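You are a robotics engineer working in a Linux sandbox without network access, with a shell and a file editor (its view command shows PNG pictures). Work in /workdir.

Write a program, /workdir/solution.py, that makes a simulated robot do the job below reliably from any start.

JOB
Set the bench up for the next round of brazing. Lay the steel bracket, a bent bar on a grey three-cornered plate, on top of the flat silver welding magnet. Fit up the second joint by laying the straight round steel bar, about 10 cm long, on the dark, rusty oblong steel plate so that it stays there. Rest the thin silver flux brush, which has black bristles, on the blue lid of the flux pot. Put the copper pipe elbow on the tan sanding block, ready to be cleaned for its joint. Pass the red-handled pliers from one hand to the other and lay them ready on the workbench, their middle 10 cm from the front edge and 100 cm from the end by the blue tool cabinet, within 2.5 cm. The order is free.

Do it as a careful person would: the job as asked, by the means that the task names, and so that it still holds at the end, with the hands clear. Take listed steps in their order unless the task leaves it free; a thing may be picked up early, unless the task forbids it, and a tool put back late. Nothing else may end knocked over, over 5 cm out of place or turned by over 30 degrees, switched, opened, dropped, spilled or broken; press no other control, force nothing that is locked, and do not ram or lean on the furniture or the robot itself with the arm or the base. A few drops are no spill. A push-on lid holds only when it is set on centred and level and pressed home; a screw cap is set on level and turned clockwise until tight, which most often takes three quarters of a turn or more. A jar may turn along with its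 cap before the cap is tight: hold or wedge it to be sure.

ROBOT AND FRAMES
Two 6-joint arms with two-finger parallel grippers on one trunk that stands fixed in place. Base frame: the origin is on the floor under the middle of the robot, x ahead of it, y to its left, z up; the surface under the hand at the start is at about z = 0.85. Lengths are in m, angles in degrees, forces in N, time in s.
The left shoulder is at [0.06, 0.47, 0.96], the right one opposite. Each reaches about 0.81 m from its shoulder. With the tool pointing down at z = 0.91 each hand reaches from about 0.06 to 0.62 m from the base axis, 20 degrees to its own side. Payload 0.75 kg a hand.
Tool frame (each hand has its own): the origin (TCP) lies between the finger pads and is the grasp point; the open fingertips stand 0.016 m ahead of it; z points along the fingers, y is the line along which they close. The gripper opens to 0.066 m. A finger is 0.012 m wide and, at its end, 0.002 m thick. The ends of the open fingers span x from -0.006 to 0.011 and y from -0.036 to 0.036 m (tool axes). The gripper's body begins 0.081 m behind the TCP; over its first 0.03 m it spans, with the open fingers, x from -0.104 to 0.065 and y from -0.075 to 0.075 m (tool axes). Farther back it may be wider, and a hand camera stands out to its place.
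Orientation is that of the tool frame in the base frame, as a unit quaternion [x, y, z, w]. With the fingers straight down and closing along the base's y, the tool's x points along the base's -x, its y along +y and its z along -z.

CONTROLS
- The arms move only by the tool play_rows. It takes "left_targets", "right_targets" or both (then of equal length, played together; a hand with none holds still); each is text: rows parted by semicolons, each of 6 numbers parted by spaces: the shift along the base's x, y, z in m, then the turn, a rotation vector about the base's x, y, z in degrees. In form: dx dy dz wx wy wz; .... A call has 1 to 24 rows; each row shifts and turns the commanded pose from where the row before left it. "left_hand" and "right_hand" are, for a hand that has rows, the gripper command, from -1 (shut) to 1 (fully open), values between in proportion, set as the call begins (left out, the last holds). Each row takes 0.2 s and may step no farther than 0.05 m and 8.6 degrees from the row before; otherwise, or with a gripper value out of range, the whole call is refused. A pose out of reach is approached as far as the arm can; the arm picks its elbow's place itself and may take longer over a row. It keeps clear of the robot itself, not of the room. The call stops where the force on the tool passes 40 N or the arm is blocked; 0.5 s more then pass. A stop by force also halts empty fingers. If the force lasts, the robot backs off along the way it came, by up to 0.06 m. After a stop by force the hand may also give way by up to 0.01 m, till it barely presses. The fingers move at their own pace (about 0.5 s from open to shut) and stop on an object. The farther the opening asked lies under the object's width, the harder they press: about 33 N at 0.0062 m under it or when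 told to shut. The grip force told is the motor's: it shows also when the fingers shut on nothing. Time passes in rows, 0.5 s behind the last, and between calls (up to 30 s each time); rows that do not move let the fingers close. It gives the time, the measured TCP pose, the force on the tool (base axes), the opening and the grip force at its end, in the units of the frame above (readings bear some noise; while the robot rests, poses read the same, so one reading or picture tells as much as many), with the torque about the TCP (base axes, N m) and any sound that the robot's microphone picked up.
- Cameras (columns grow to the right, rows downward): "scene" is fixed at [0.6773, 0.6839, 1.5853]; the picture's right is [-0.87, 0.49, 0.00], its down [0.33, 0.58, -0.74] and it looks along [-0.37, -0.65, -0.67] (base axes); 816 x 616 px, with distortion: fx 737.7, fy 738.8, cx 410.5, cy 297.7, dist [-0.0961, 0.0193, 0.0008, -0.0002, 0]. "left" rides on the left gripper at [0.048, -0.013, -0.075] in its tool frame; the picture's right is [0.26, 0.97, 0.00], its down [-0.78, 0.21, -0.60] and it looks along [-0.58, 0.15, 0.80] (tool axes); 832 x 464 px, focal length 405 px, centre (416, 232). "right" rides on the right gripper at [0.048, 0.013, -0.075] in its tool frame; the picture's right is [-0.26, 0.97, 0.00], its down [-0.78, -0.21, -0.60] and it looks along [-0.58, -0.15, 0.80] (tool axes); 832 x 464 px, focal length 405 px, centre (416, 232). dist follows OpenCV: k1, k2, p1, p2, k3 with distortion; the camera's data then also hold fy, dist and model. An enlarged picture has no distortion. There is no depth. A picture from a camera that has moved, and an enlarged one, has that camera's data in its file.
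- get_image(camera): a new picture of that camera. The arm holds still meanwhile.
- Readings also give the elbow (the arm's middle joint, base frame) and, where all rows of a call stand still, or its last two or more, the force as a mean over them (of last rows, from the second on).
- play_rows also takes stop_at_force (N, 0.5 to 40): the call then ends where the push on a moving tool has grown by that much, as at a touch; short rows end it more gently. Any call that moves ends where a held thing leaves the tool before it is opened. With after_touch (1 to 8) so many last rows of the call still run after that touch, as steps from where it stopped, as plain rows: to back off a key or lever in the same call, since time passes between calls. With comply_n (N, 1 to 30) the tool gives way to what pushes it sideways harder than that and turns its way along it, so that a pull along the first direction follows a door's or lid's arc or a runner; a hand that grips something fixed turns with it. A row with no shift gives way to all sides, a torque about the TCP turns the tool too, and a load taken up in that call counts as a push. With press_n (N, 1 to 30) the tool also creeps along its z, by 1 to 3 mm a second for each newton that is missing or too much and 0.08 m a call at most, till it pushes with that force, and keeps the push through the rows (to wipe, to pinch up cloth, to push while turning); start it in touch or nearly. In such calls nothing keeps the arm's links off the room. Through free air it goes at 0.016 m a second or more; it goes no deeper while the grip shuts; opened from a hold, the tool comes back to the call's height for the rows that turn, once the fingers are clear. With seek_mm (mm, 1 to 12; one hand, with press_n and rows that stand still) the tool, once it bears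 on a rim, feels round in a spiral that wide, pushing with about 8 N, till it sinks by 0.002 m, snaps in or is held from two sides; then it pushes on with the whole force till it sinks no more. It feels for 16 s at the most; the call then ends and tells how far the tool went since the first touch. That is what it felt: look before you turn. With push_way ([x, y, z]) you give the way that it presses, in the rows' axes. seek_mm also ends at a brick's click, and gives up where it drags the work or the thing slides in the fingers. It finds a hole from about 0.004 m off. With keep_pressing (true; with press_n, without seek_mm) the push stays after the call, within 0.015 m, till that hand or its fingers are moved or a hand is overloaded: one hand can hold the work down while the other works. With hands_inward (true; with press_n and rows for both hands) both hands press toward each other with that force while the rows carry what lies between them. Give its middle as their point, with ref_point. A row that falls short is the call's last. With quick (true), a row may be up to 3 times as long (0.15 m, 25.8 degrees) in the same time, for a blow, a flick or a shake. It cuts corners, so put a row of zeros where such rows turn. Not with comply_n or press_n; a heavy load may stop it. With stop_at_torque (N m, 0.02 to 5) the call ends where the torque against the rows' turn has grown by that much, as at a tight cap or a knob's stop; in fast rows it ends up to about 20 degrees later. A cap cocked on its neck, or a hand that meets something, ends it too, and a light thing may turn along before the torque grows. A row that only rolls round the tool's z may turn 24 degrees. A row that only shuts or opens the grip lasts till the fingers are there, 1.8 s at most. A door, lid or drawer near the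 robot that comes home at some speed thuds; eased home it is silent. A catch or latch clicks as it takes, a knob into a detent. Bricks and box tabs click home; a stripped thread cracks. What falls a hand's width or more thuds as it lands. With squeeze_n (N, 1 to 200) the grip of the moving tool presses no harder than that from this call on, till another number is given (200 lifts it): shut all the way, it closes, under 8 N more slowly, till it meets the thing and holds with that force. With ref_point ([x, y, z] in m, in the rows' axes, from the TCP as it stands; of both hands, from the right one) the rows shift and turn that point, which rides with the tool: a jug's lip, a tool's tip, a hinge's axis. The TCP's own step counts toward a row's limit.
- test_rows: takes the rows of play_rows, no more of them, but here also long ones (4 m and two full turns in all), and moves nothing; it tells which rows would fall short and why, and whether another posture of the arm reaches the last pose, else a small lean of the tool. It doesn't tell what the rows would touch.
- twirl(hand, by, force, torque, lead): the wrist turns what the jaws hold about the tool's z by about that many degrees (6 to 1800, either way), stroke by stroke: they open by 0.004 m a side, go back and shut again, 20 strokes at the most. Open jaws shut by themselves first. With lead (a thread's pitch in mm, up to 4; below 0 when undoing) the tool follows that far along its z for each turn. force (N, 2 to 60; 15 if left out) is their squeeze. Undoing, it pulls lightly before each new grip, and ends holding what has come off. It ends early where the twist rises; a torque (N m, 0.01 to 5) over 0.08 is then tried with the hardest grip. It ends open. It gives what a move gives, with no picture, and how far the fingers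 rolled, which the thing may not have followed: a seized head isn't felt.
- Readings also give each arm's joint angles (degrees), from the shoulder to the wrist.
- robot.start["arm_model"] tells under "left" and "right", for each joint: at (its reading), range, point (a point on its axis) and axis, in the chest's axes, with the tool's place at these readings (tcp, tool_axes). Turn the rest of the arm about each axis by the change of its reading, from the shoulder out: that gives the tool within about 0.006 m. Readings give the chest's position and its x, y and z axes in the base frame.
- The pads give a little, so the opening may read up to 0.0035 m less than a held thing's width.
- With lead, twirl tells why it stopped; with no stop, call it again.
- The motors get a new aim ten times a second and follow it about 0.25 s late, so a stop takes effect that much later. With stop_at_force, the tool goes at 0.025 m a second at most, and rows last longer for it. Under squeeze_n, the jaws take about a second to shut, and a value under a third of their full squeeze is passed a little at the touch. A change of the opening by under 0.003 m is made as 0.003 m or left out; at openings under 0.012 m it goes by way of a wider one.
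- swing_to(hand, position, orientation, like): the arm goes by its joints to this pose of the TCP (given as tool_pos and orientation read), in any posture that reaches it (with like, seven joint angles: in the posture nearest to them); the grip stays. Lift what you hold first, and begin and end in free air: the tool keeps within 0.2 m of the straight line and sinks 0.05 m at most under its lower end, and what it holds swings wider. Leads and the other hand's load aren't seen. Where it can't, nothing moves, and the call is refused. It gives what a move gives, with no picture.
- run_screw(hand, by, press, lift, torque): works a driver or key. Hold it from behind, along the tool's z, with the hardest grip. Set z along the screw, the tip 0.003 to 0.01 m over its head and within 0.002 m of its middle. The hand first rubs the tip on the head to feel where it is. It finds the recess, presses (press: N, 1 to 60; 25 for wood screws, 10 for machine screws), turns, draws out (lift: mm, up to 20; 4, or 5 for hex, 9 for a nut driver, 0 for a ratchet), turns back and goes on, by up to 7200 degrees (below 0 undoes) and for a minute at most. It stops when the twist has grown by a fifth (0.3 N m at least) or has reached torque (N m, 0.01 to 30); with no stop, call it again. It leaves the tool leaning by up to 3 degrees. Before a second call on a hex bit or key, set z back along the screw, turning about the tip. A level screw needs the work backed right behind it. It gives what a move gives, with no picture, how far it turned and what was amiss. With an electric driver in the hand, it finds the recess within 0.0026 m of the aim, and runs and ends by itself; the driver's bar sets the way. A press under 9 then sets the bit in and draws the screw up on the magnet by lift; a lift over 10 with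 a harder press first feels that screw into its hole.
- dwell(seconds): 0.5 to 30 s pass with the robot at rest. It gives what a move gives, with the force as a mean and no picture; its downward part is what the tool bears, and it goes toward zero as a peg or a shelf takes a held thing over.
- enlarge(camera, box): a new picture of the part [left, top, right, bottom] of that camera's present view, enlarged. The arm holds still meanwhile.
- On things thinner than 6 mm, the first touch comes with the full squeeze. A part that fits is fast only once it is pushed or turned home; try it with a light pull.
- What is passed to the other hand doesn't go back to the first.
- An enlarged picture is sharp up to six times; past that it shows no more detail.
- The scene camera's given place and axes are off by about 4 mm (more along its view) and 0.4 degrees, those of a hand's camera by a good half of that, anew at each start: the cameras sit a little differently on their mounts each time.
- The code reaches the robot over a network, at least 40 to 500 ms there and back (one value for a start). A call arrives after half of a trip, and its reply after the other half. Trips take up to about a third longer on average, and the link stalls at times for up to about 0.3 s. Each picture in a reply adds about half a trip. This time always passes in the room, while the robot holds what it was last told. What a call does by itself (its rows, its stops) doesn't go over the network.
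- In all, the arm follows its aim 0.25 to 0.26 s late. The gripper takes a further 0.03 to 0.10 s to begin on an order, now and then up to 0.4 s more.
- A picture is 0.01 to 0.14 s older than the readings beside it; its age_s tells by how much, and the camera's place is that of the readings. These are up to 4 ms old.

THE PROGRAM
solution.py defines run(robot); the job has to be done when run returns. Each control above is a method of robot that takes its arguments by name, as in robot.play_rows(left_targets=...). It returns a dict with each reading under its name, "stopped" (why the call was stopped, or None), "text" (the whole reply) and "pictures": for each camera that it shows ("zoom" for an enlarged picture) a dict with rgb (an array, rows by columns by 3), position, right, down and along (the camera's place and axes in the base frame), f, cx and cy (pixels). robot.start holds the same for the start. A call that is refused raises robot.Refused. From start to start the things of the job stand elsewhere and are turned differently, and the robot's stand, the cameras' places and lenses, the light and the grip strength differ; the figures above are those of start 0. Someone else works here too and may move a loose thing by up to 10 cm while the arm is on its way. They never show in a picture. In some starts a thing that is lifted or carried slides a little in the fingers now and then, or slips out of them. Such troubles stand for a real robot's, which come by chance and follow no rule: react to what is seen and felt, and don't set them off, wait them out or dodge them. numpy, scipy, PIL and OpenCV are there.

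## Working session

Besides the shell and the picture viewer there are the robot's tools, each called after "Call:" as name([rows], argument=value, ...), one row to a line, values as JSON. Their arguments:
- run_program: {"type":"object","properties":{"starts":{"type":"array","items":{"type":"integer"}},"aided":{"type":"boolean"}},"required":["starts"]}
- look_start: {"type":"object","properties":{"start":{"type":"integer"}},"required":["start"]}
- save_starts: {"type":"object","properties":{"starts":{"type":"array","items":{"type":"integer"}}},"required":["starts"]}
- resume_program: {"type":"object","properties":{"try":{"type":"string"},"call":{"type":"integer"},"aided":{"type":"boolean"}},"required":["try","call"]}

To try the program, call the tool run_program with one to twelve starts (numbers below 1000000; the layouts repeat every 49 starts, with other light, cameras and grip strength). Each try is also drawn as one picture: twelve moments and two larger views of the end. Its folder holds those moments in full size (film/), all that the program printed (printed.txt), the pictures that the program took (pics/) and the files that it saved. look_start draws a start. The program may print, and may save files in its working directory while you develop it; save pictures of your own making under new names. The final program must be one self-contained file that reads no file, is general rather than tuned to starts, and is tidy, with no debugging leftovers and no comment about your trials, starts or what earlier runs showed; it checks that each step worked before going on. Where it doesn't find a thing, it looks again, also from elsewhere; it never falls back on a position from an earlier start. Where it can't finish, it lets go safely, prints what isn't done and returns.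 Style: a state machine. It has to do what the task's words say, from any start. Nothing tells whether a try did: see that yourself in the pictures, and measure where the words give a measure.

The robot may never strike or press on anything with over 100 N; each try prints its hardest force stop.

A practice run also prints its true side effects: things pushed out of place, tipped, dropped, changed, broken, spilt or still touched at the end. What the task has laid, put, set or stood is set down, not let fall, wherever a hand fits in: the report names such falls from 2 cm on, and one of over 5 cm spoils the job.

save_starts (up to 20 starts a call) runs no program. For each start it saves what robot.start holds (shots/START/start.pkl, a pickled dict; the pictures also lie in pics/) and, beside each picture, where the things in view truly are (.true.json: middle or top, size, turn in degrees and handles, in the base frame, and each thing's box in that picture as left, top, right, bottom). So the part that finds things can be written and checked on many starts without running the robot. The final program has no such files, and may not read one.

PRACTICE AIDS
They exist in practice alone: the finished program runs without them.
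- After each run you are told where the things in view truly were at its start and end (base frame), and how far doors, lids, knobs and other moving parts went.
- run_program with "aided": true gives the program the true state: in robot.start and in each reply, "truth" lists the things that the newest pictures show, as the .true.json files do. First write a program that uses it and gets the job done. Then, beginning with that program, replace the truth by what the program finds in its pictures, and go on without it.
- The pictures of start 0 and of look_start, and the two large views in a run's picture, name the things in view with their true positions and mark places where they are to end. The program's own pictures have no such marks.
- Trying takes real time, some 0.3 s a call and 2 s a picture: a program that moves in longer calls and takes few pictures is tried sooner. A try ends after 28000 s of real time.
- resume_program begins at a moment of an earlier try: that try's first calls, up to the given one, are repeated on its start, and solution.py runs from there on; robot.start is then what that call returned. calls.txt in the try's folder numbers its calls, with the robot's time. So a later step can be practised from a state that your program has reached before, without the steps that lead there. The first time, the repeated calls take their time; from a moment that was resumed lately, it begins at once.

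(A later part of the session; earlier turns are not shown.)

```bash
cd /workdir; ls -la . src tools runs | head -100; cat src/p1_vision.py
```

```text
.:
total 44
drwxr-xr-x  9 agent agent 4096 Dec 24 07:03 .
drwxr-xr-x 22 root  root  4096 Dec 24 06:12 ..
drwxr-xr-x  2 agent agent 4096 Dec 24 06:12 pics
drwxr-xr-x 10 agent agent 4096 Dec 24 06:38 runs
drwxr-xr-x 42 agent agent 4096 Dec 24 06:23 shots
-rw-r--r--  1 agent agent 2064 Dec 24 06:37 solution.py
drwxr-xr-x  2 agent agent 4096 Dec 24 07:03 src
drwxr-xr-x  3 agent agent 4096 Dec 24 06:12 start0
drwxr-xr-x  3 agent agent 4096 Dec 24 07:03 tools
drwxr-xr-x  2 agent agent 4096 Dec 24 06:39 view

runs:
total 40
drwxr-xr-x 10 agent agent 4096 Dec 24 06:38 .
drwxr-xr-x  9 agent agent 4096 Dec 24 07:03 ..
drwxr-xr-x  3 agent agent 4096 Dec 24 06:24 003_start6
drwxr-xr-x  4 agent agent 4096 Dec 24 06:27 004_start0
drwxr-xr-x  4 agent agent 4096 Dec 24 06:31 005_start0
drwxr-xr-x  4 agent agent 4096 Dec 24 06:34 006_start0
drwxr-xr-x  4 agent agent 4096 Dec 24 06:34 006_start1
drwxr-xr-x  4 agent agent 4096 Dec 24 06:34 006_start16
drwxr-xr-x  4 agent agent 4096 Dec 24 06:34 006_start6
drwxr-xr-x  4 agent agent 4096 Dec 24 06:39 007_start27

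src:
total 36
drwxr-xr-x 2 agent agent  4096 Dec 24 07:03 .
drwxr-xr-x 9 agent agent  4096 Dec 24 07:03 ..
-rw-r--r-- 1 agent agent 26094 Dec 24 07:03 p1_vision.py

tools:
total 77788
drwxr-xr-x 3 agent agent     4096 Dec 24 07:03 .
drwxr-xr-x 9 agent agent     4096 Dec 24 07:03 ..
drwxr-xr-x 2 agent agent     4096 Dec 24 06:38 __pycache__
-rw-r--r-- 1 agent agent    21028 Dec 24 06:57 armerr.pkl
-rw-r--r-- 1 agent agent      983 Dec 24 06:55 armerr.py
-rw-r--r-- 1 agent agent      288 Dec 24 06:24 common.py
-rw-r--r-- 1 agent agent     2389 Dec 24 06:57 cstat.py
-rw-r--r-- 1 agent agent     1850 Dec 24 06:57 em.py
-rw-r--r-- 1 agent agent      761 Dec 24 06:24 montage.py
-rw-r--r-- 1 agent agent     2486 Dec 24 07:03 t_detect.py
-rw-r--r-- 1 agent agent 79572959 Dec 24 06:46 truemap.pkl
-rw-r--r-- 1 agent agent     2286 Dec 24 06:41 truemap.py
-rw-r--r-- 1 agent agent     1432 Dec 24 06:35 v0.py
-rw-r--r-- 1 agent agent     5290 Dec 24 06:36 v1.py
-rw-r--r-- 1 agent agent     1361 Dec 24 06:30 xl.py
"""Sets a brazing bench up with two arms.

The fixed camera gives a map of the bench as seen from above, in which the things are found by
their outlines and colours. The hand cameras are matched to the wood grain of that map, which
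tells where the hands truly are. A state machine then surveys, plans, picks, passes, lays down
and checks each thing, and does again what has not worked.
"""
import itertools
from dataclasses import dataclass, field

import cv2
import numpy as np
from scipy.spatial import cKDTree
from scipy.spatial.transform import Rotation

MM = 0.001
BENCH_Z = 0.85
UP = np.array([0.0, 0.0, 1.0])
MAP_AREA = (0.10, 1.00, -0.76, 1.00)        # x from, x to, y from, y to
WORK_AREA = (0.16, 0.82, -0.62, 0.56)


# ---------------------------------------------------------------------------------------------
# Geometry. A pose is a 4 x 4 matrix; a twist is a shift and a rotation vector in base axes.

def spin(axis, degrees):
    return Rotation.from_euler(axis, degrees, degrees=True).as_matrix()


def frame(position=(0.0, 0.0, 0.0), axes=np.eye(3)):
    pose = np.eye(4)
    pose[:3, :3], pose[:3, 3] = axes, position
    return pose


def lying(x, y, z, yaw):
    return frame((x, y, z), spin("z", yaw))


def yaw_of(pose):
    return np.degrees(np.arctan2(pose[1, 0], pose[0, 0]))


def wrap(degrees, period=360.0):
    return (degrees + period / 2) % period - period / 2


def unit(vectors):
    return vectors / np.maximum(np.linalg.norm(vectors, axis=-1, keepdims=True), 1e-9)


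def carry(pose, points):
    return np.asarray(points) @ pose[:3, :3].T + pose[:3, 3]


def shifted(pose, shift):
    return frame(pose[:3, 3] + shift, pose[:3, :3])


def nudged(pose, twist, pivot=None):
    """The pose turned about the pivot (its own origin if none is given) and shifted."""
    pivot = pose[:3, 3] if pivot is None else pivot
    turn = Rotation.from_rotvec(twist[3:]).as_matrix()
    return frame(pivot + turn @ (pose[:3, 3] - pivot) + twist[:3], turn @ pose[:3, :3])


def twist_between(start, end):
    turn = Rotation.from_matrix(end[:3, :3] @ start[:3, :3].T).as_rotvec()
    return np.r_[end[:3, 3] - start[:3, 3], turn]


def around(point, radius):
    return point[0] - radius, point[0] + radius, point[1] - radius, point[1] + radius


def ramp(value, zero, one):
    return np.clip((value - zero) / (one - zero), 0.0, 1.0)


# ---------------------------------------------------------------------------------------------
# Pictures. A tone is (lightness, redness, yellowness): log colours, less those of the bench.

def colour_match(tone, colour):
    """How well tones fit a named colour, from 0 to 1."""
    light, red, yellow = np.moveaxis(tone, -1, 0)
    warm = red + yellow
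    if colour == "steel":
        return ramp(warm, -0.11, -0.22) * ramp(warm, -0.72, -0.60) * ramp(light, -0.95, -0.65)
    if colour == "dull":
        return ramp(warm, -0.12, -0.25) * ramp(warm, -0.76, -0.64) * ramp(light, 0.45, 0.15)
    if colour == "pale":
        return ramp(warm, -0.02, -0.12) * ramp(light, 0.10, 0.28)
    if colour == "black":
        return ramp(light, -0.30, -0.55) * ramp(warm, 0.0, -0.12)
    if colour == "blue":
        return ramp(warm, -0.54, -0.66)
    if colour == "tan":
        return ramp(yellow, 0.07, 0.15) * ramp(red, 0.17, 0.08)
    if colour == "red":
        return ramp(red, 0.14, 0.28) * ramp(yellow, 0.17, 0.09)
    if colour == "copper":
        return ramp(warm, 0.08, 0.24) * ramp(red, -0.04, 0.08) * ramp(yellow, 0.02, 0.09)
    if colour == "orange":
        return ramp(red, 0.24, 0.38) * ramp(yellow, 0.06, 0.14)
    return (ramp(np.abs(light + 0.05), 0.60, 0.50) * ramp(np.abs(red - 0.02), 0.20, 0.16)
            * ramp(np.abs(yellow - 0.03), 0.13, 0.10))


class View:
    """A picture as tones, with the pixels that show the room and the camera's pose and lens."""

    def __init__(self, tone, seen, pose, lens, distortion=None):
        self.tone, self.seen, self.pose = tone, seen, pose
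        self.lens, self.distortion = lens, distortion

    @classmethod
    def of(cls, picture, blur):
        logs = np.log(cv2.GaussianBlur(picture["rgb"].astype(np.float32), (0, 0), blur) + 4)
        tone = np.dstack([logs[..., 1], logs[..., 0] - logs[..., 1], logs[..., 1] - logs[..., 2]])
        few = tone[::3, ::3].reshape(-1, 3)
        wood = ((few > (4.1, 0.09, 0.03)) & (few < (5.5, 0.38, 0.24))).all(1)
        tone -= np.median(few[wood], 0) if wood.mean() > 0.02 else np.float32([4.85, 0.25, 0.11])
        axes = np.array([picture["right"], picture["down"], picture["along"]]).T
        pose = frame(picture["position"], Rotation.from_matrix(axes).as_matrix())
        lens = picture["f"], picture.get("fy", picture["f"]), picture["cx"], picture["cy"]
        return cls(tone, np.ones(tone.shape[:2], np.float32), pose, lens, picture.get("dist"))

    @property
    def position(self):
        return self.pose[:3, 3]

    def at(self, pose):
        return View(self.tone, self.seen, pose, self.lens, self.distortion)

    def project(self, points):
        local = (points - self.position) @ self.pose[:3, :3]
        depth = np.maximum(local[..., 2], 1e-3)
        x, y = local[..., 0] / depth, local[..., 1] / depth
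        if self.distortion is not None:
            k1, k2, p1, p2, k3 = self.distortion
            r2 = np.minimum(x * x + y * y, 1.5)
            gain = 1 + r2 * (k1 + r2 * (k2 + r2 * k3))
            x, y = (x * gain + 2 * p1 * x * y + p2 * (r2 + 2 * x * x),
                    y * gain + 2 * p2 * x * y + p1 * (r2 + 2 * y * y))
        fx, fy, cx, cy = self.lens
        return np.stack([fx * x + cx, fy * y + cy], -1).clip(-9999, 9999)

    def spot(self, pixels, z=BENCH_Z):
        """Where the rays through these pixels meet a level plane."""
        fx, fy, cx, cy = self.lens
        slopes = (np.asarray(pixels, float) - (cx, cy)) / (fx, fy)
        rays = np.concatenate([slopes, np.ones_like(slopes[..., :1])], -1) @ self.pose[:3, :3].T
        return self.position + rays * (z - self.position[2]) / np.minimum(rays[..., 2:], -0.05)

    def sample(self, points):
        """The tones at a two-dimensional array of points, and whether they are seen."""
        pixels = self.project(points).astype(np.float32) - 0.5
        tone = cv2.remap(self.tone, pixels, None, cv2.INTER_LINEAR)
        return tone, cv2.remap(self.seen, pixels, None, cv2.INTER_LINEAR) > 0.99

    def points(self, z=BENCH_Z):
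        rows, columns = np.indices(self.seen.shape) + 0.5
        return self.spot(np.dstack([columns, rows]), z)

    def from_above(self, area, step, z=BENCH_Z):
        """The picture of a camera in the same place that looks straight down; rows run along x."""
        x, y, height = self.position - (area[0], area[2], z)
        size = round((area[1] - area[0]) / step), round((area[3] - area[2]) / step)
        pose = frame(self.position, [[0, 1, 0], [1, 0, 0], [0, 0, -1]])
        top = View(None, np.zeros(size), pose, (height / step, height / step, y / step, x / step))
        points = top.points(z)
        top.tone, seen = self.sample(points)
        steep = height > 0.3 * np.linalg.norm(points - self.position, axis=-1)
        top.seen = (seen & steep).astype(np.float32)
        return top

    def without(self, solids, margin):
        """The view with the outlines of these convex sets of points struck out."""
        hidden = np.zeros(self.seen.shape, np.uint8)
        for points in solids:
            ahead = (points - self.position) @ self.pose[:3, 2] > 0.004
            if ahead.sum() > 2:
                outline = cv2.convexHull(self.project(points[ahead]).round().astype(np.int32))
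                cv2.fillConvexPoly(hidden, outline, 1)
        hidden = cv2.dilate(hidden, np.ones((2 * margin + 1,) * 2, np.uint8))
        return View(self.tone, self.seen * (hidden == 0), self.pose, self.lens, self.distortion)

    def wood(self):
        return (colour_match(self.tone, "wood") > 0.5) & (self.seen > 0)

    def match_exposure(self, other):
        """Shifts the tones so that the bare bench looks as it does in the other view."""
        rows, columns = np.indices(self.seen.shape)[:, ::6, ::6] + 0.5
        tone, seen = other.sample(self.spot(np.dstack([columns, rows])))
        both = seen & self.wood()[::6, ::6] & (colour_match(tone, "wood") > 0.5)
        if both.sum() > 300:
            self.tone = self.tone + np.median((tone - self.tone[::6, ::6])[both], 0)

    def paste(self, other):
        """Takes over what another picture from the same place shows."""
        tone, seen = other.sample(self.points())
        self.tone[seen], self.seen[seen] = tone[seen], 1.0


class Grain:
    """The bench's wood grain, against which a hand camera finds its own pose."""

    STEPS = (2 * MM, 1 * MM)
    CELL = 16 * MM

    def __init__(self, top):
        self.levels = []
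        for step in self.STEPS:
            pattern, known = self.pattern(top.from_above(MAP_AREA, step))
            slopes = [cv2.Sobel(pattern, -1, a, b, scale=1 / (8 * step)) for a, b in ((0, 1), (1, 0))]
            self.levels.append((pattern, slopes, known.astype(np.float32)))

    @staticmethod
    def pattern(top):
        """The fine structure of lightness and redness, of even strength, and where it is known."""
        known = cv2.erode(top.wood().astype(np.uint8), np.ones((3, 3), np.uint8)) > 0
        weight = known.astype(np.float32)[..., None]
< truncated lines 298-329 >
...f.STEPS[level]
        known_pattern, slopes, known = self.levels[level]
        top = view.from_above(self.area_seen(view), step)
        pattern, shown = self.pattern(top)
        shown &= np.indices(shown.shape).sum(0) % 2 == 0
        thinning = shown.sum() // 15000 + 1
        points, pattern = top.points()[shown][::thinning], pattern[shown][::thinning]
        if len(points) < 300:
            return view, 0.0, 0.0
        cells = np.unique((points[:, :2] // self.CELL) @ (1000, 1), return_inverse=True)[1]
        sights, pose = (points - view.position) @ view.pose[:3, :3], view.pose
        for _ in range(12):
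            rays = sights @ pose[:3, :3].T
            rays *= (BENCH_Z - pose[2, 3]) / np.minimum(rays[:, 2:], -1e-3)
            pixels = ((pose[:2, 3] + rays[:, :2] - MAP_AREA[::2]) / step - 0.5)[None, :, ::-1]
            there, along_x, along_y, valid = (
                cv2.remap(image, pixels.astype(np.float32), None, cv2.INTER_LINEAR)[0]
                for image in (known_pattern, *slopes, known))
            valid = valid > 0.99
            cross, own, other = (np.bincount(cells, (a * b).sum(1) * valid)
                                 for a, b in ((pattern, there), (pattern, pattern), (there, there)))
            agreement = (cross / np.sqrt(own * other + 25))[cells]
            weight = valid * (0.05 + ramp(agreement, 0.2, 0.6))
            along_z = -(along_x * rays[:, :1] + along_y * rays[:, 1:2]) / rays[:, 2:]
            slope = np.stack([along_x, along_y, along_z], -1)
            jacobian = np.concatenate([slope, np.cross(rays[:, None], slope)], -1).reshape(-1, 6)
            weighted = jacobian.T * np.repeat(weight, 2)
            damping = np.diag([1e6] * 3 + [4e4] * 3)
            twist = np.linalg.solve(weighted @ jacobian + damping, weighted @ (pattern - there).ravel())
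            pose = nudged(pose, 1.4 * twist)
            if np.abs(twist[:3]).max() < 0.03 * step:
                break
        good = (valid & (agreement > 0.6)).sum()
        return view.at(pose), good * 2 * thinning * step ** 2, good / max(valid.sum(), 1)

    def register(self, view, pivot, doubt):
        """The view at its true pose, or None. It may be turned by `doubt` degrees about the pivot."""
        count = int(np.clip(np.ceil(doubt / 2.5), 1, 3))
        tilts = 2.5 * np.arange(-count, count + 1)
        for turns in ([(0, 0, 0)], itertools.product(tilts, tilts, 1.6 * tilts[count - 1:count + 2])):
            guesses = [view.at(nudged(view.pose, np.r_[0, 0, 0, np.radians(turn)], pivot)) for turn in turns]
            fits = [self.slide(guess) for guess in guesses]
            best = int(np.argmax([fit[0] for fit in fits]))
            found = view.at(shifted(guesses[best].pose, fits[best][1]))
            for level in (0, 0, 1):
                found, area, share = self.refine(found, level)
            if area > 40e-4 and share > 0.6:
                return self.refine(found, 1)[0]
        return None


# ---------------------------------------------------------------------------------------------
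# Shapes, in mm in the thing's own frame: the origin lies under its middle, on what bears it.

@dataclass
class Part:
    """Stretches of an outline, four probes to each, and balls (x, y, z, radius) that fill it."""
    colour: str
    points: np.ndarray
    along: np.ndarray       # a rod's direction: its outline lies beside the axis as it is seen
    outward: np.ndarray     # the fixed direction across a slab's edge or a rod's end
    inner: np.ndarray
    outer: np.ndarray
    weight: np.ndarray
    balls: np.ndarray


def probes_along(corners, spacing):
    """Evenly spaced points and directions along a line of corners, in groups of four."""
    run = np.r_[0, np.cumsum(np.linalg.norm(np.diff(corners, axis=0), axis=1))]
    count = 4 * max(1, round(run[-1] / (4 * spacing)))
    marks = np.linspace(0, run[-1], count + 1)
    ends = np.stack([np.interp(marks, run, axis) for axis in corners.T], -1)
    return ((ends[1:] + ends[:-1]) / 2).reshape(-1, 4, 3), unit(np.diff(ends, axis=0)).reshape(-1, 4, 3)


def rod(colour, corners, radius, ends=(), end_weight=1.5):
    corners, radius = np.array(corners, float) * MM, radius * MM
    points, along = probes_along(corners, 2.5 * MM)
    count = 2 * len(points)
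    rows = [(np.r_[points, points], np.r_[along, -along], np.zeros((count, 4, 3)),
             np.full(count, max(radius - 3 * MM, 0.25 * radius)), np.full(count, radius + 1.5 * MM),
             np.ones(count))]
    for end in ends:
        outward = along[end, end] * (1 if end else -1)
        across = np.linspace(-0.4, 0.4, 4)[:, None] * radius * np.cross(UP, outward)
        rows.append(((corners[end] + across)[None], np.zeros((1, 4, 3)), np.tile(outward, (1, 4, 1)),
                     [-2.5 * MM], [2.5 * MM + 0.4 * radius], [end_weight]))
    axis = points.reshape(-1, 3)
    return Part(colour, *(np.concatenate(column) for column in zip(*rows)),
                np.c_[axis, np.full(len(axis), radius)])


def slab(colour, corners, top, spacing=2.5):
    """A flat top with its corners given counter-clockwise."""
    corners = np.c_[corners, np.full(len(corners), top)] * MM
    points, along = probes_along(np.r_[corners, corners[:1]], spacing * MM)
    outline, count = (corners[:, :2] / MM).astype(np.float32), len(points)
    (x0, y0), (x1, y1) = outline.min(0), outline.max(0)
    inside = [(x, y, top) for x in np.arange(x0, x1, 2 * spacing) for y in np.arange(y0, y1, 2 * spacing)
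              if cv2.pointPolygonTest(outline, (float(x), float(y)), False) > 0]
    filling = np.r_[points.reshape(-1, 3), np.array(inside) * MM]
    return Part(colour, points, 0 * along, np.cross(along, UP), np.full(count, -2 * MM),
                np.full(count, 2 * MM), np.ones(count), np.c_[filling, np.zeros(len(filling))])


def oblong(length, width):
    return np.array([(-1, -1), (1, -1), (1, 1), (-1, 1)]) * (length / 2, width / 2)


def circle(radius):
    angles = np.radians(np.arange(0, 360, 15))
    return radius * np.c_[np.cos(angles), np.sin(angles)]


def at_height(z, corners):
    return [(x, y, z) for x, y in corners]


@dataclass
class Grip:
    """A place for the fingertips, the direction in which they close and the width found there."""
    point: tuple
    closing: float
    width: float
    opening: float
    cost: float = 0.0


@dataclass
class Shape:
    name: str
    parts: list
    top: float              # height, in m
    level: float            # height at which it is searched for, in m
    period: float = 360.0   # it looks the same after this turn
    middle: tuple = (0, 0)  # the point that is laid on, or that is laid on it
    grips: list = field(default_factory=list)

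    def __post_init__(self):
        for key in ("points", "along", "outward", "inner", "outer", "weight", "balls"):
            setattr(self, key, np.concatenate([getattr(part, key) for part in self.parts]))
        self.colours = np.concatenate([[part.colour] * len(part.weight) for part in self.parts])
        self.radius = np.hypot(*self.balls[:, :2].T).max() + self.balls[:, 3].max()
        self.middle = np.r_[self.middle, 0] * MM

    def solids(self, pose):
        """Convex sets of points that cover the thing."""
        covers = []
        for part in self.parts:
            corners = (part.balls[:, None, :3] + part.balls[:, None, 3:] * np.r_[np.eye(3), -np.eye(3)])
            corners = corners.reshape(-1, 3)
            covers.append(carry(pose, np.r_[corners, corners * (1, 1, 0)]))
        return covers

    def evidence(self, view, poses):
        """For each pose and stretch of outline: how clearly it shows, and whether it is in view."""
        turn = poses[:, :3, :3].transpose(0, 2, 1)
        points, along, outward = (array.reshape(-1, 3) @ turn
                                  for array in (self.points, self.along, self.outward))
        points = points + poses[:, None, :3, 3]
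        outward = outward + unit(np.cross(along, points - view.position))
        tones, shown = [], True
        for offset in (self.inner, self.outer):
            tone, seen = view.sample(points + outward * np.repeat(offset, 4)[:, None])
            tones.append(tone.reshape(len(poses), -1, 4, 3).mean(2))
            shown = shown & seen.reshape(len(poses), -1, 4).all(2)
        contrast = np.linalg.norm((tones[0] - tones[1]) * (1.0, 2.5, 3.0), axis=-1)
        fill = np.zeros_like(contrast)
        for colour in set(self.colours):
            mine = self.colours == colour
            fill[:, mine] = colour_match(tones[0][:, mine], colour)
        return contrast / (contrast + 0.25) * (0.2 + 0.8 * fill), shown

    def rate(self, views, poses):
        """Merit for choosing among poses, mean clearness and the share of the outline in view."""
        total, shown = 0.0, 1e-6
        for view in views:
            clearness, seen = self.evidence(view, poses)
            total, shown = total + (clearness * seen) @ self.weight, shown + seen @ self.weight
        return (total - 0.3 * shown) / self.weight.sum(), total / shown, shown / self.weight.sum()

    def fit(self, views, pose, reach, twists=None):
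        """The best pose near the given one; it may move by mixtures of the unit twists."""
        if twists is None:
            twists = np.array([[1, 0, 0, 0, 0, 0], [0, 1, 0, 0, 0, 0], [0, 0, 0, 0, 0, 1 / self.radius]])
        step = 2 * MM
        count = max(1, round(reach / step))
        while step > 0.2 * MM:
            moves = np.array(list(itertools.product(range(-count, count + 1), repeat=len(twists))))
            moves = moves[np.argsort(np.abs(moves).sum(1))] * step @ twists
            poses = np.tile(pose, (len(moves), 1, 1))
            poses[:, :3, :3] = Rotation.from_rotvec(moves[:, 3:]).as_matrix() @ pose[:3, :3]
            poses[:, :3, 3] += moves[:, :3]
            merit, clearness, share = self.rate(views, poses)
            best = merit.argmax()
            pose, count = poses[best], 1
            step *= 0.85 if best else 0.5
        return Sighting(pose, merit[best], clearness[best], share[best])

    def candidates(self, view, area, z, count):
        """Poses on a level plane at which the thing's main colour has about its outline."""
        step, part = 2 * MM, self.parts[0]
        top = view.from_above(area, step, z + self.level)
        colour = cv2.GaussianBlur(colour_match(top.tone, part.colour) * top.seen, (0, 0), 0.7)
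        mine = self.colours == part.colour
        across = (self.outward + np.cross(self.along, UP))[mine]
        inner = self.points[mine] + across * self.inner[mine, None, None]
        outer = self.points[mine] + across * (self.outer[mine, None, None] + 4 * MM)
        half = int(self.radius / step) + 6
        yaws = np.arange(0, self.period, np.clip(np.degrees(5 * MM / self.radius), 3, 10))
        fits = []
        for yaw in yaws:
            kernel = np.zeros((2 * half + 1,) * 2, np.float32)
            for points, sign in ((inner, 1.0), (outer, -0.8)):
                cells = (points.reshape(-1, 3) @ spin("z", yaw).T / step).round().astype(int) + half
                np.add.at(kernel, (cells[:, 0], cells[:, 1]), sign / len(cells))
            fits.append(cv2.filter2D(colour, -1, kernel, borderType=cv2.BORDER_CONSTANT))
        fits, places, found = np.array(fits), top.points(z + self.level), []
        while len(found) < count and fits.max() > 0.15:
            turn, row, column = np.unravel_index(fits.argmax(), fits.shape)
            found.append(lying(*places[row, column, :2], z, yaws[turn]))
            alike = np.abs(wrap(yaws - yaws[turn], self.period)) < 25
            fits[alike, max(row - 8, 0):row + 9, max(column - 8, 0):column + 9] = 0
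        return found

    def search(self, views, area, z=BENCH_Z, count=8):
        """The best sighting within an area, or None."""
        poses = [pose for view in views for pose in self.candidates(view, area, z, count)]
        sightings = [self.fit(views, pose, 4 * MM) for pose in poses]
        return max(sightings, key=lambda sighting: sighting.merit, default=None)


@dataclass
class Sighting:
    pose: np.ndarray
    merit: float
    clearness: float
    share: float


BRACKET = Shape(
    "bracket",
    [rod("dull", at_height(6, [(-5, 43), (21.6, 35.6), (39.6, 29), (53, 20.3), (60, 11.9), (62, 4.4),
                               (59, -3.2), (51.6, -8.6), (30.6, -16), (0.6, -28), (-30, -39)]), 3.5),
     slab("dull", [(-64.5, 52.4), (-63, 25.4), (-56.4, -10.7), (-46.5, -42), (-39.3, -53.3),
                   (-23.4, -9.2), (-4, 44)], 3)],
    top=11 * MM, level=5 * MM, middle=(-6, 4),
    grips=[Grip((2, -28.5), 111.5, 7, 24), Grip((14, -22.7), 111.5, 7, 26, 0.4),
           Grip((16, 37.2), 73, 7, 24, 0.8)])
BAR = Shape(
    "round bar", [rod("steel", at_height(3, [(-49.5, 0), (49.5, 0)]), 3, (0, -1), 2.5)],
    top=6 * MM, level=3 * MM, period=180,
    grips=[Grip((0, 0), 90, 6, 26), Grip((-18, 0), 90, 6, 26, 1.0), Grip((18, 0), 90, 6, 26, 1.0)])
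BRUSH = Shape(
    "flux brush",
    [rod("steel", at_height(3.5, [(-75, 0), (53, 0)]), 3.5, (0,)),
     rod("black", at_height(3.5, [(55, 0), (75, 0)]), 4.5, (-1,))],
    top=7 * MM, level=3.5 * MM, middle=(-2, 0),
    grips=[Grip((-2, 0), 90, 7, 26), Grip((-18, 0), 90, 7, 26, 1.0), Grip((14, 0), 90, 7, 26, 1.0)])
ELBOW = Shape(
    "copper elbow",
    [rod("copper", at_height(12.5, [(11.5, 24), (11.5, 1.5), (10.5, -3.5), (7.7, -7.7), (3.5, -10.5),
                                    (-1.5, -11.5), (-24, -11.5)]), 11.8, (0, -1), 1.0)],
    top=25 * MM, level=12.5 * MM, middle=(1, -1),
    grips=[Grip((4.5, -4.5), 135, 30, 52), Grip((11.5, 16), 0, 25, 44, 1.0),
           Grip((-16, -11.5), 90, 25, 44, 1.0)])
PLIERS = Shape(
    "pliers",
    [rod("red", at_height(8, [(-86, 20.5), (-53, 21.3), (-23, 19.2), (14, 14)]), 6.5, (0,)),
     rod("red", at_height(8, [(-86, -20.5), (-53, -21.3), (-23, -19.2), (14, -14)]), 6.5, (0,)),
     slab("steel", [(32, -11), (68, -12), (86, -6.5), (86, 6.5), (68, 12), (32, 11)], 13)],
    top=16 * MM, level=8 * MM, middle=(0, -4),
    grips=[Grip((-25, 0), 90, 51, 66), Grip((-42, 0), 90, 54, 66, 0.6), Grip((48, 0), 90, 24, 50)])
MAGNET = Shape(
    "welding magnet",
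    [slab("steel", [(-69, 48.5), (-41.4, -48.6), (-32.4, -53.4), (68.5, -45.5), (63.9, -2.1),
                    (-17.4, 53.4)], 21)],
    top=21 * MM, level=21 * MM, middle=(-3, -4))
PLATE = Shape("steel plate", [slab("steel", oblong(100, 75), 3)], top=3 * MM, level=3 * MM, period=180)
LID = Shape("flux pot", [slab("blue", circle(36.5), 49)], top=49 * MM, level=49 * MM, period=1)
BLOCK = Shape("sanding block", [slab("tan", oblong(109, 61), 30)], top=30 * MM, level=30 * MM, period=180)
BRICK = Shape("fire brick", [slab("pale", oblong(230, 114), 64, 4)], top=66 * MM, level=64 * MM, period=180)
TORCH = Shape("gas torch", [slab("orange", circle(36), 2), rod("orange", [(0, 0, 8), (0, 0, 58)], 36.5)],
              top=0.42, level=20 * MM, period=1)
```

```bash
cd /workdir; cat tools/t_detect.py; cat tools/xl.py; cat tools/common.py; cat tools/em.py; cat solution.py
```

```text
import sys,time,pickle; sys.path.insert(0,'/workdir/src')
from p1_vision import *
from common import truth,start
NAMES={'bracket':'brazed steel bracket','round bar':'round steel bar','flux brush':'flux brush','copper elbow':'copper elbow','pliers':'pliers','welding magnet':'welding magnet','steel plate':'rusty steel plate','flux pot':'flux pot lid','sanding block':'sanding block','fire brick':'fire brick','gas torch':'gas cylinder'}
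def draw(view,items):
    t=view.tone; rgb=np.exp(np.dstack([t[...,0]-t[...,2]-.11,t[...,0],t[...,0]+t[...,1]+.25])+4.85)-4; im=np.ascontiguousarray((rgb*(.4+.6*view.seen[...,None])).clip(0,255).astype(np.uint8))
    for sh,pose in items:
        for u,v in view.project(carry(pose,sh.points.reshape(-1,3)[::2])): cv2.circle(im,(int(u),int(v)),1,(0,255,0),-1)
    return im
def gettop(run):
    L=pickle.load(open(f'/workdir/runs/{run}/log.pkl','rb'))
    wide=View.of([r for n,k,r in L if n.startswith('get_image') and k['camera']=='scene'][0]['pictures']['scene'],0.6); top=wide.from_above(MAP_AREA,MM)
    for n,k,r in L:
        if n=='enlarge:tile': v=View.of(r['pictures']['zoom'],1.0); v.match_exposure(top); top.paste(v)
    return top,L
if __name__=='__main__':
  ims=[]
  for run in sys.argv[1:]:
    if run.isdigit(): s=int(run); top=View.of(start(s)['pictures']['scene'],0.5).from_above(MAP_AREA,MM)
    else: s=int(run.split('start')[1]); top,L=gettop(run)
    T=truth(s); w=T['workbench top']['top']; T['gas cylinder']=dict(centre=[w[0]+.07,w[1]-.4],yaw=0); v=top; items=[]; line=''; t0=time.time()
    for sh in (LID,BLOCK,PLIERS,MAGNET,BRICK,TORCH,PLATE,BRACKET,ELBOW,BRUSH,BAR):
        r=sh.search([v],WORK_AREA if sh not in(BRICK,TORCH) else (0.3,0.95,-0.7,0.7))
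        if r is None: line+=f' | {sh.name[-5:]} none'; continue
        t=T.get(NAMES[sh.name]); e='?' if t is None else '%.0f,%.0f'%(np.hypot(*(r.pose[:2,3]-t['centre'][:2]))*1000,wrap(yaw_of(r.pose)-t['yaw'],sh.period))
        items.append((sh,r.pose)); v=v.without(sh.solids(r.pose),1) if sh not in(BRICK,TORCH) or r.clearness>.4 else v
        f=sh.search([v],WORK_AREA) if sh not in(BRICK,TORCH) and not run.isdigit() else None
        line+=f' | {sh.name[-5:]} {r.clearness:.2f}/{r.share:.1f} e{e}'+(f' F{f.clearness:.2f}/{f.share:.1f}' if f else '')
    print(run,line,'%.0fs'%(time.time()-t0),flush=True); ims.append(draw(top,items)[50:800,150:1400][::-1,::-1])
  from montage import montage; montage([i.copy() for i in ims[:6]],2,950,'/workdir/view/a.png')
import numpy as np, pickle, time, os
from scipy.spatial.transform import Rotation as Rot
class X:
    def __init__(s,robot):
        s.r=robot; s.log=[('start',{},robot.start)]; s.last=robot.start; s.f=open('dbg.txt','w')
    def call(s,name,tag='',**k):
        r=getattr(s.r,name)(**k); s.log.append((name+':'+tag,k,r))
        if 'left_tool_pos' in r: s.last=r
        return r
    def p(s,*a): print(*a,file=s.f,flush=True)
    def show(s,h,tag=''):
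        r=s.last; s.p(tag,r['time'],r[h+'_tool_pos'],r[h+'_orientation'],'F',r[h+'_contact_force'],'w',r[h+'_width'],r[h+'_grasp_force'],r['stopped'])
    def pose(s,h): return np.array(s.last[h+'_tool_pos']),Rot.from_quat(s.last[h+'_orientation'])
    def rel(s,h,d,w=(0,0,0),n=None,**k):
        d=np.array(d,float);w=np.array(w,float)
        n=n or max(1,int(np.ceil(max(np.linalg.norm(d)/0.03,np.linalg.norm(w)/8))))
        row=' '.join('%.5f'%v for v in np.r_[d,w]/n)
        while n>0:
            m=min(n,24); n-=m
            r=s.call('play_rows',**{h+'_targets':';'.join([row]*m)},**k)
        return r
    def goto(s,h,p,R,**k):
        p0,R0=s.pose(h); return s.rel(h,np.array(p)-p0,np.degrees((R*R0.inv()).as_rotvec()),**k)
    def save(s): pickle.dump(s.log,open('log.pkl','wb'))
def tool(yaw,tilt=0):
    return Rot.from_euler('z',yaw,degrees=True)*Rot.from_euler('y',180-tilt,degrees=True)
import json,pickle,numpy as np
def truth(s):
    T={}
    for c in ['scene','left','right']:
        for t in json.load(open(f'/workdir/shots/{s}/pics/000_{c}.true.json'))['things']: T[t['name']]=t
    return T
def start(s): return pickle.load(open(f'/workdir/shots/{s}/start.pkl','rb'))
from common import *
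from scipy.spatial.transform import Rotation as Rot
D=pickle.load(open('armerr.pkl','rb'))
def axes(m,q,chest):
    R=np.eye(3); t=np.zeros(3); A=[];P=[]
    for a,p,q0,qq in zip(m['axis'],m['point'],m['at'],q):
        a=np.array(a);p=np.array(p)
        if not a.any(): continue
        A.append(R@a); P.append(R@p+t+chest); r=Rot.from_rotvec(a*np.radians(qq-q0)).as_matrix(); t=R@(p-r@p)+t; R=R@r
    return np.array(A),np.array(P),R@np.array(m['tcp'])+t+chest
def feats(m,q,p,quat):
    A,P,tcp=axes(m,q,np.array([0,0,.96])); R=Rot.from_quat(quat).as_matrix()
    J=np.c_[np.cross(A,p-P),A].T; J2=np.c_[A*0,A].T
    I=np.eye(3); O=np.zeros((3,3))
    return dict(j=J,jr=J2,tt=np.r_[R,O],tr=np.r_[O,R],bt=np.r_[I,O],br=np.r_[np.cross(I,p-[.4,0,.85]).T,I])
G={}
for s,h,p,quat,q,dp,w,ncc in D:
    if ncc>0.75: G.setdefault((s,h),[]).append((feats(start(s)['arm_model'][h],q,p,quat),np.r_[dp,w],np.array(q)))
d=np.pi/180
for name,pri in (('j',dict(j=2*d,tt=.01,tr=.3*d,bt=.005,br=.3*d)),('j small',dict(j=np.array([.5,.5,.5,2,2,2])*d,tt=.005,tr=1*d,bt=.005,br=.3*d)),('jr',dict(jr=2*d,j=.3*d,tt=.003,tr=.5*d,bt=.003,br=.3*d)),('jr2',dict(jr=np.array([.5,1,1,2,2,2])*d,j=np.array([.3,.3,.3,.6,.6,.6])*d,tt=.003,tr=1*d,bt=.003,br=.3*d))):
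    E=[]
    for k,v in G.items():
        X=[np.hstack([f[n]*pri[n] for n in pri]) for f,y,q in v]; N=np.r_[[.001]*3,[.4*d]*3]
        for i in range(len(v)):
            o=[j for j in range(len(v)) if np.abs(v[j][2]-v[i][2])[[0,6]].max()>3]
            if len(o)<3: continue
            A=np.vstack([X[j]/N[:,None] for j in o]); b=np.hstack([v[j][1]/N for j in o]); th=np.linalg.solve(A.T@A+np.eye(A.shape[1]),A.T@b)
            E.append(v[i][1]-X[i]@th)
    E=np.array(E); print(name,len(E),(E[:,:3].std(0)*1000).round(1),(E[:,3:].std(0)/d).round(2),(abs(E[:,:3]).max(0)*1000).round(1))
import sys; sys.path.insert(0,'/workdir/tools')
from xl import *
from v0 import Cam
def run(robot):
    x=X(robot); T={t['name']:t for t in robot.start['truth']}
    sg={'left':1,'right':-1}
    def park(h): x.call('swing_to',hand=h,position=[0.13,0.22*sg[h],1.05],orientation=tool(-60*sg[h]).as_quat().tolist())
    park('left'); park('right')
    r=x.call('get_image',camera='scene'); sc=Cam(r['pictures']['scene'])
    T.update({t['name']:t for t in r['truth']})
    for j in range(3):
        for i in range(3):
            x.call('enlarge','tile',camera='scene',box=[i*272,int(j*205.3),(i+1)*272,int(j*205.3)+205])
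    def zoom(P,tag,w=68):
        u,v=sc.proj(np.array(P)); x.call('enlarge',tag,camera='scene',box=[int(u-w),int(v-w*.75),int(u+w),int(v+w*.75)])
    for n in ['round steel bar','flux brush','copper elbow','sanding block','rusty steel plate','flux pot lid','brazed steel bracket','pliers','welding magnet']:
        zoom(T[n]['centre'],n)
    P=np.array([0.5,-0.2,1.12]); d=P-sc.c; d/=np.linalg.norm(d)
    z=np.array([1,0.2,0]); z=z-d*(z@d); z/=np.linalg.norm(z)
    for tag,xa in (('front',d),('side',np.cross(d,z))):
        R=Rot.from_matrix(np.c_[xa,np.cross(z,xa),z])
        x.call('swing_to',tag,hand='right',position=P.tolist(),orientation=R.as_quat().tolist())
        zoom(P-0.08*z,tag,130)
        if tag=='front':
            x.rel('right',[0,0,0],right_hand=-0.4); zoom(P-0.08*z,tag,130)
    park('right')
    x.call('swing_to',hand='left',position=[0.3,0.62,1.1],orientation=tool(60,10).as_quat().tolist()); x.call('get_image','end',camera='left')
    x.call('swing_to',hand='left',position=[0.3,0.55,1.15],orientation=tool(70,30).as_quat().tolist()); x.call('get_image','end',camera='left')
    x.call('swing_to',hand='left',position=[0.35,0.6,1.15],orientation=tool(0,0).as_quat().tolist()); x.call('get_image','end',camera='left')
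    x.call('swing_to',hand='left',position=[0.3,0.75,1.1],orientation=tool(60,10).as_quat().tolist()); x.call('get_image','end',camera='left')
    pickle.dump(T,open('T.pkl','wb'))
    x.save()
```

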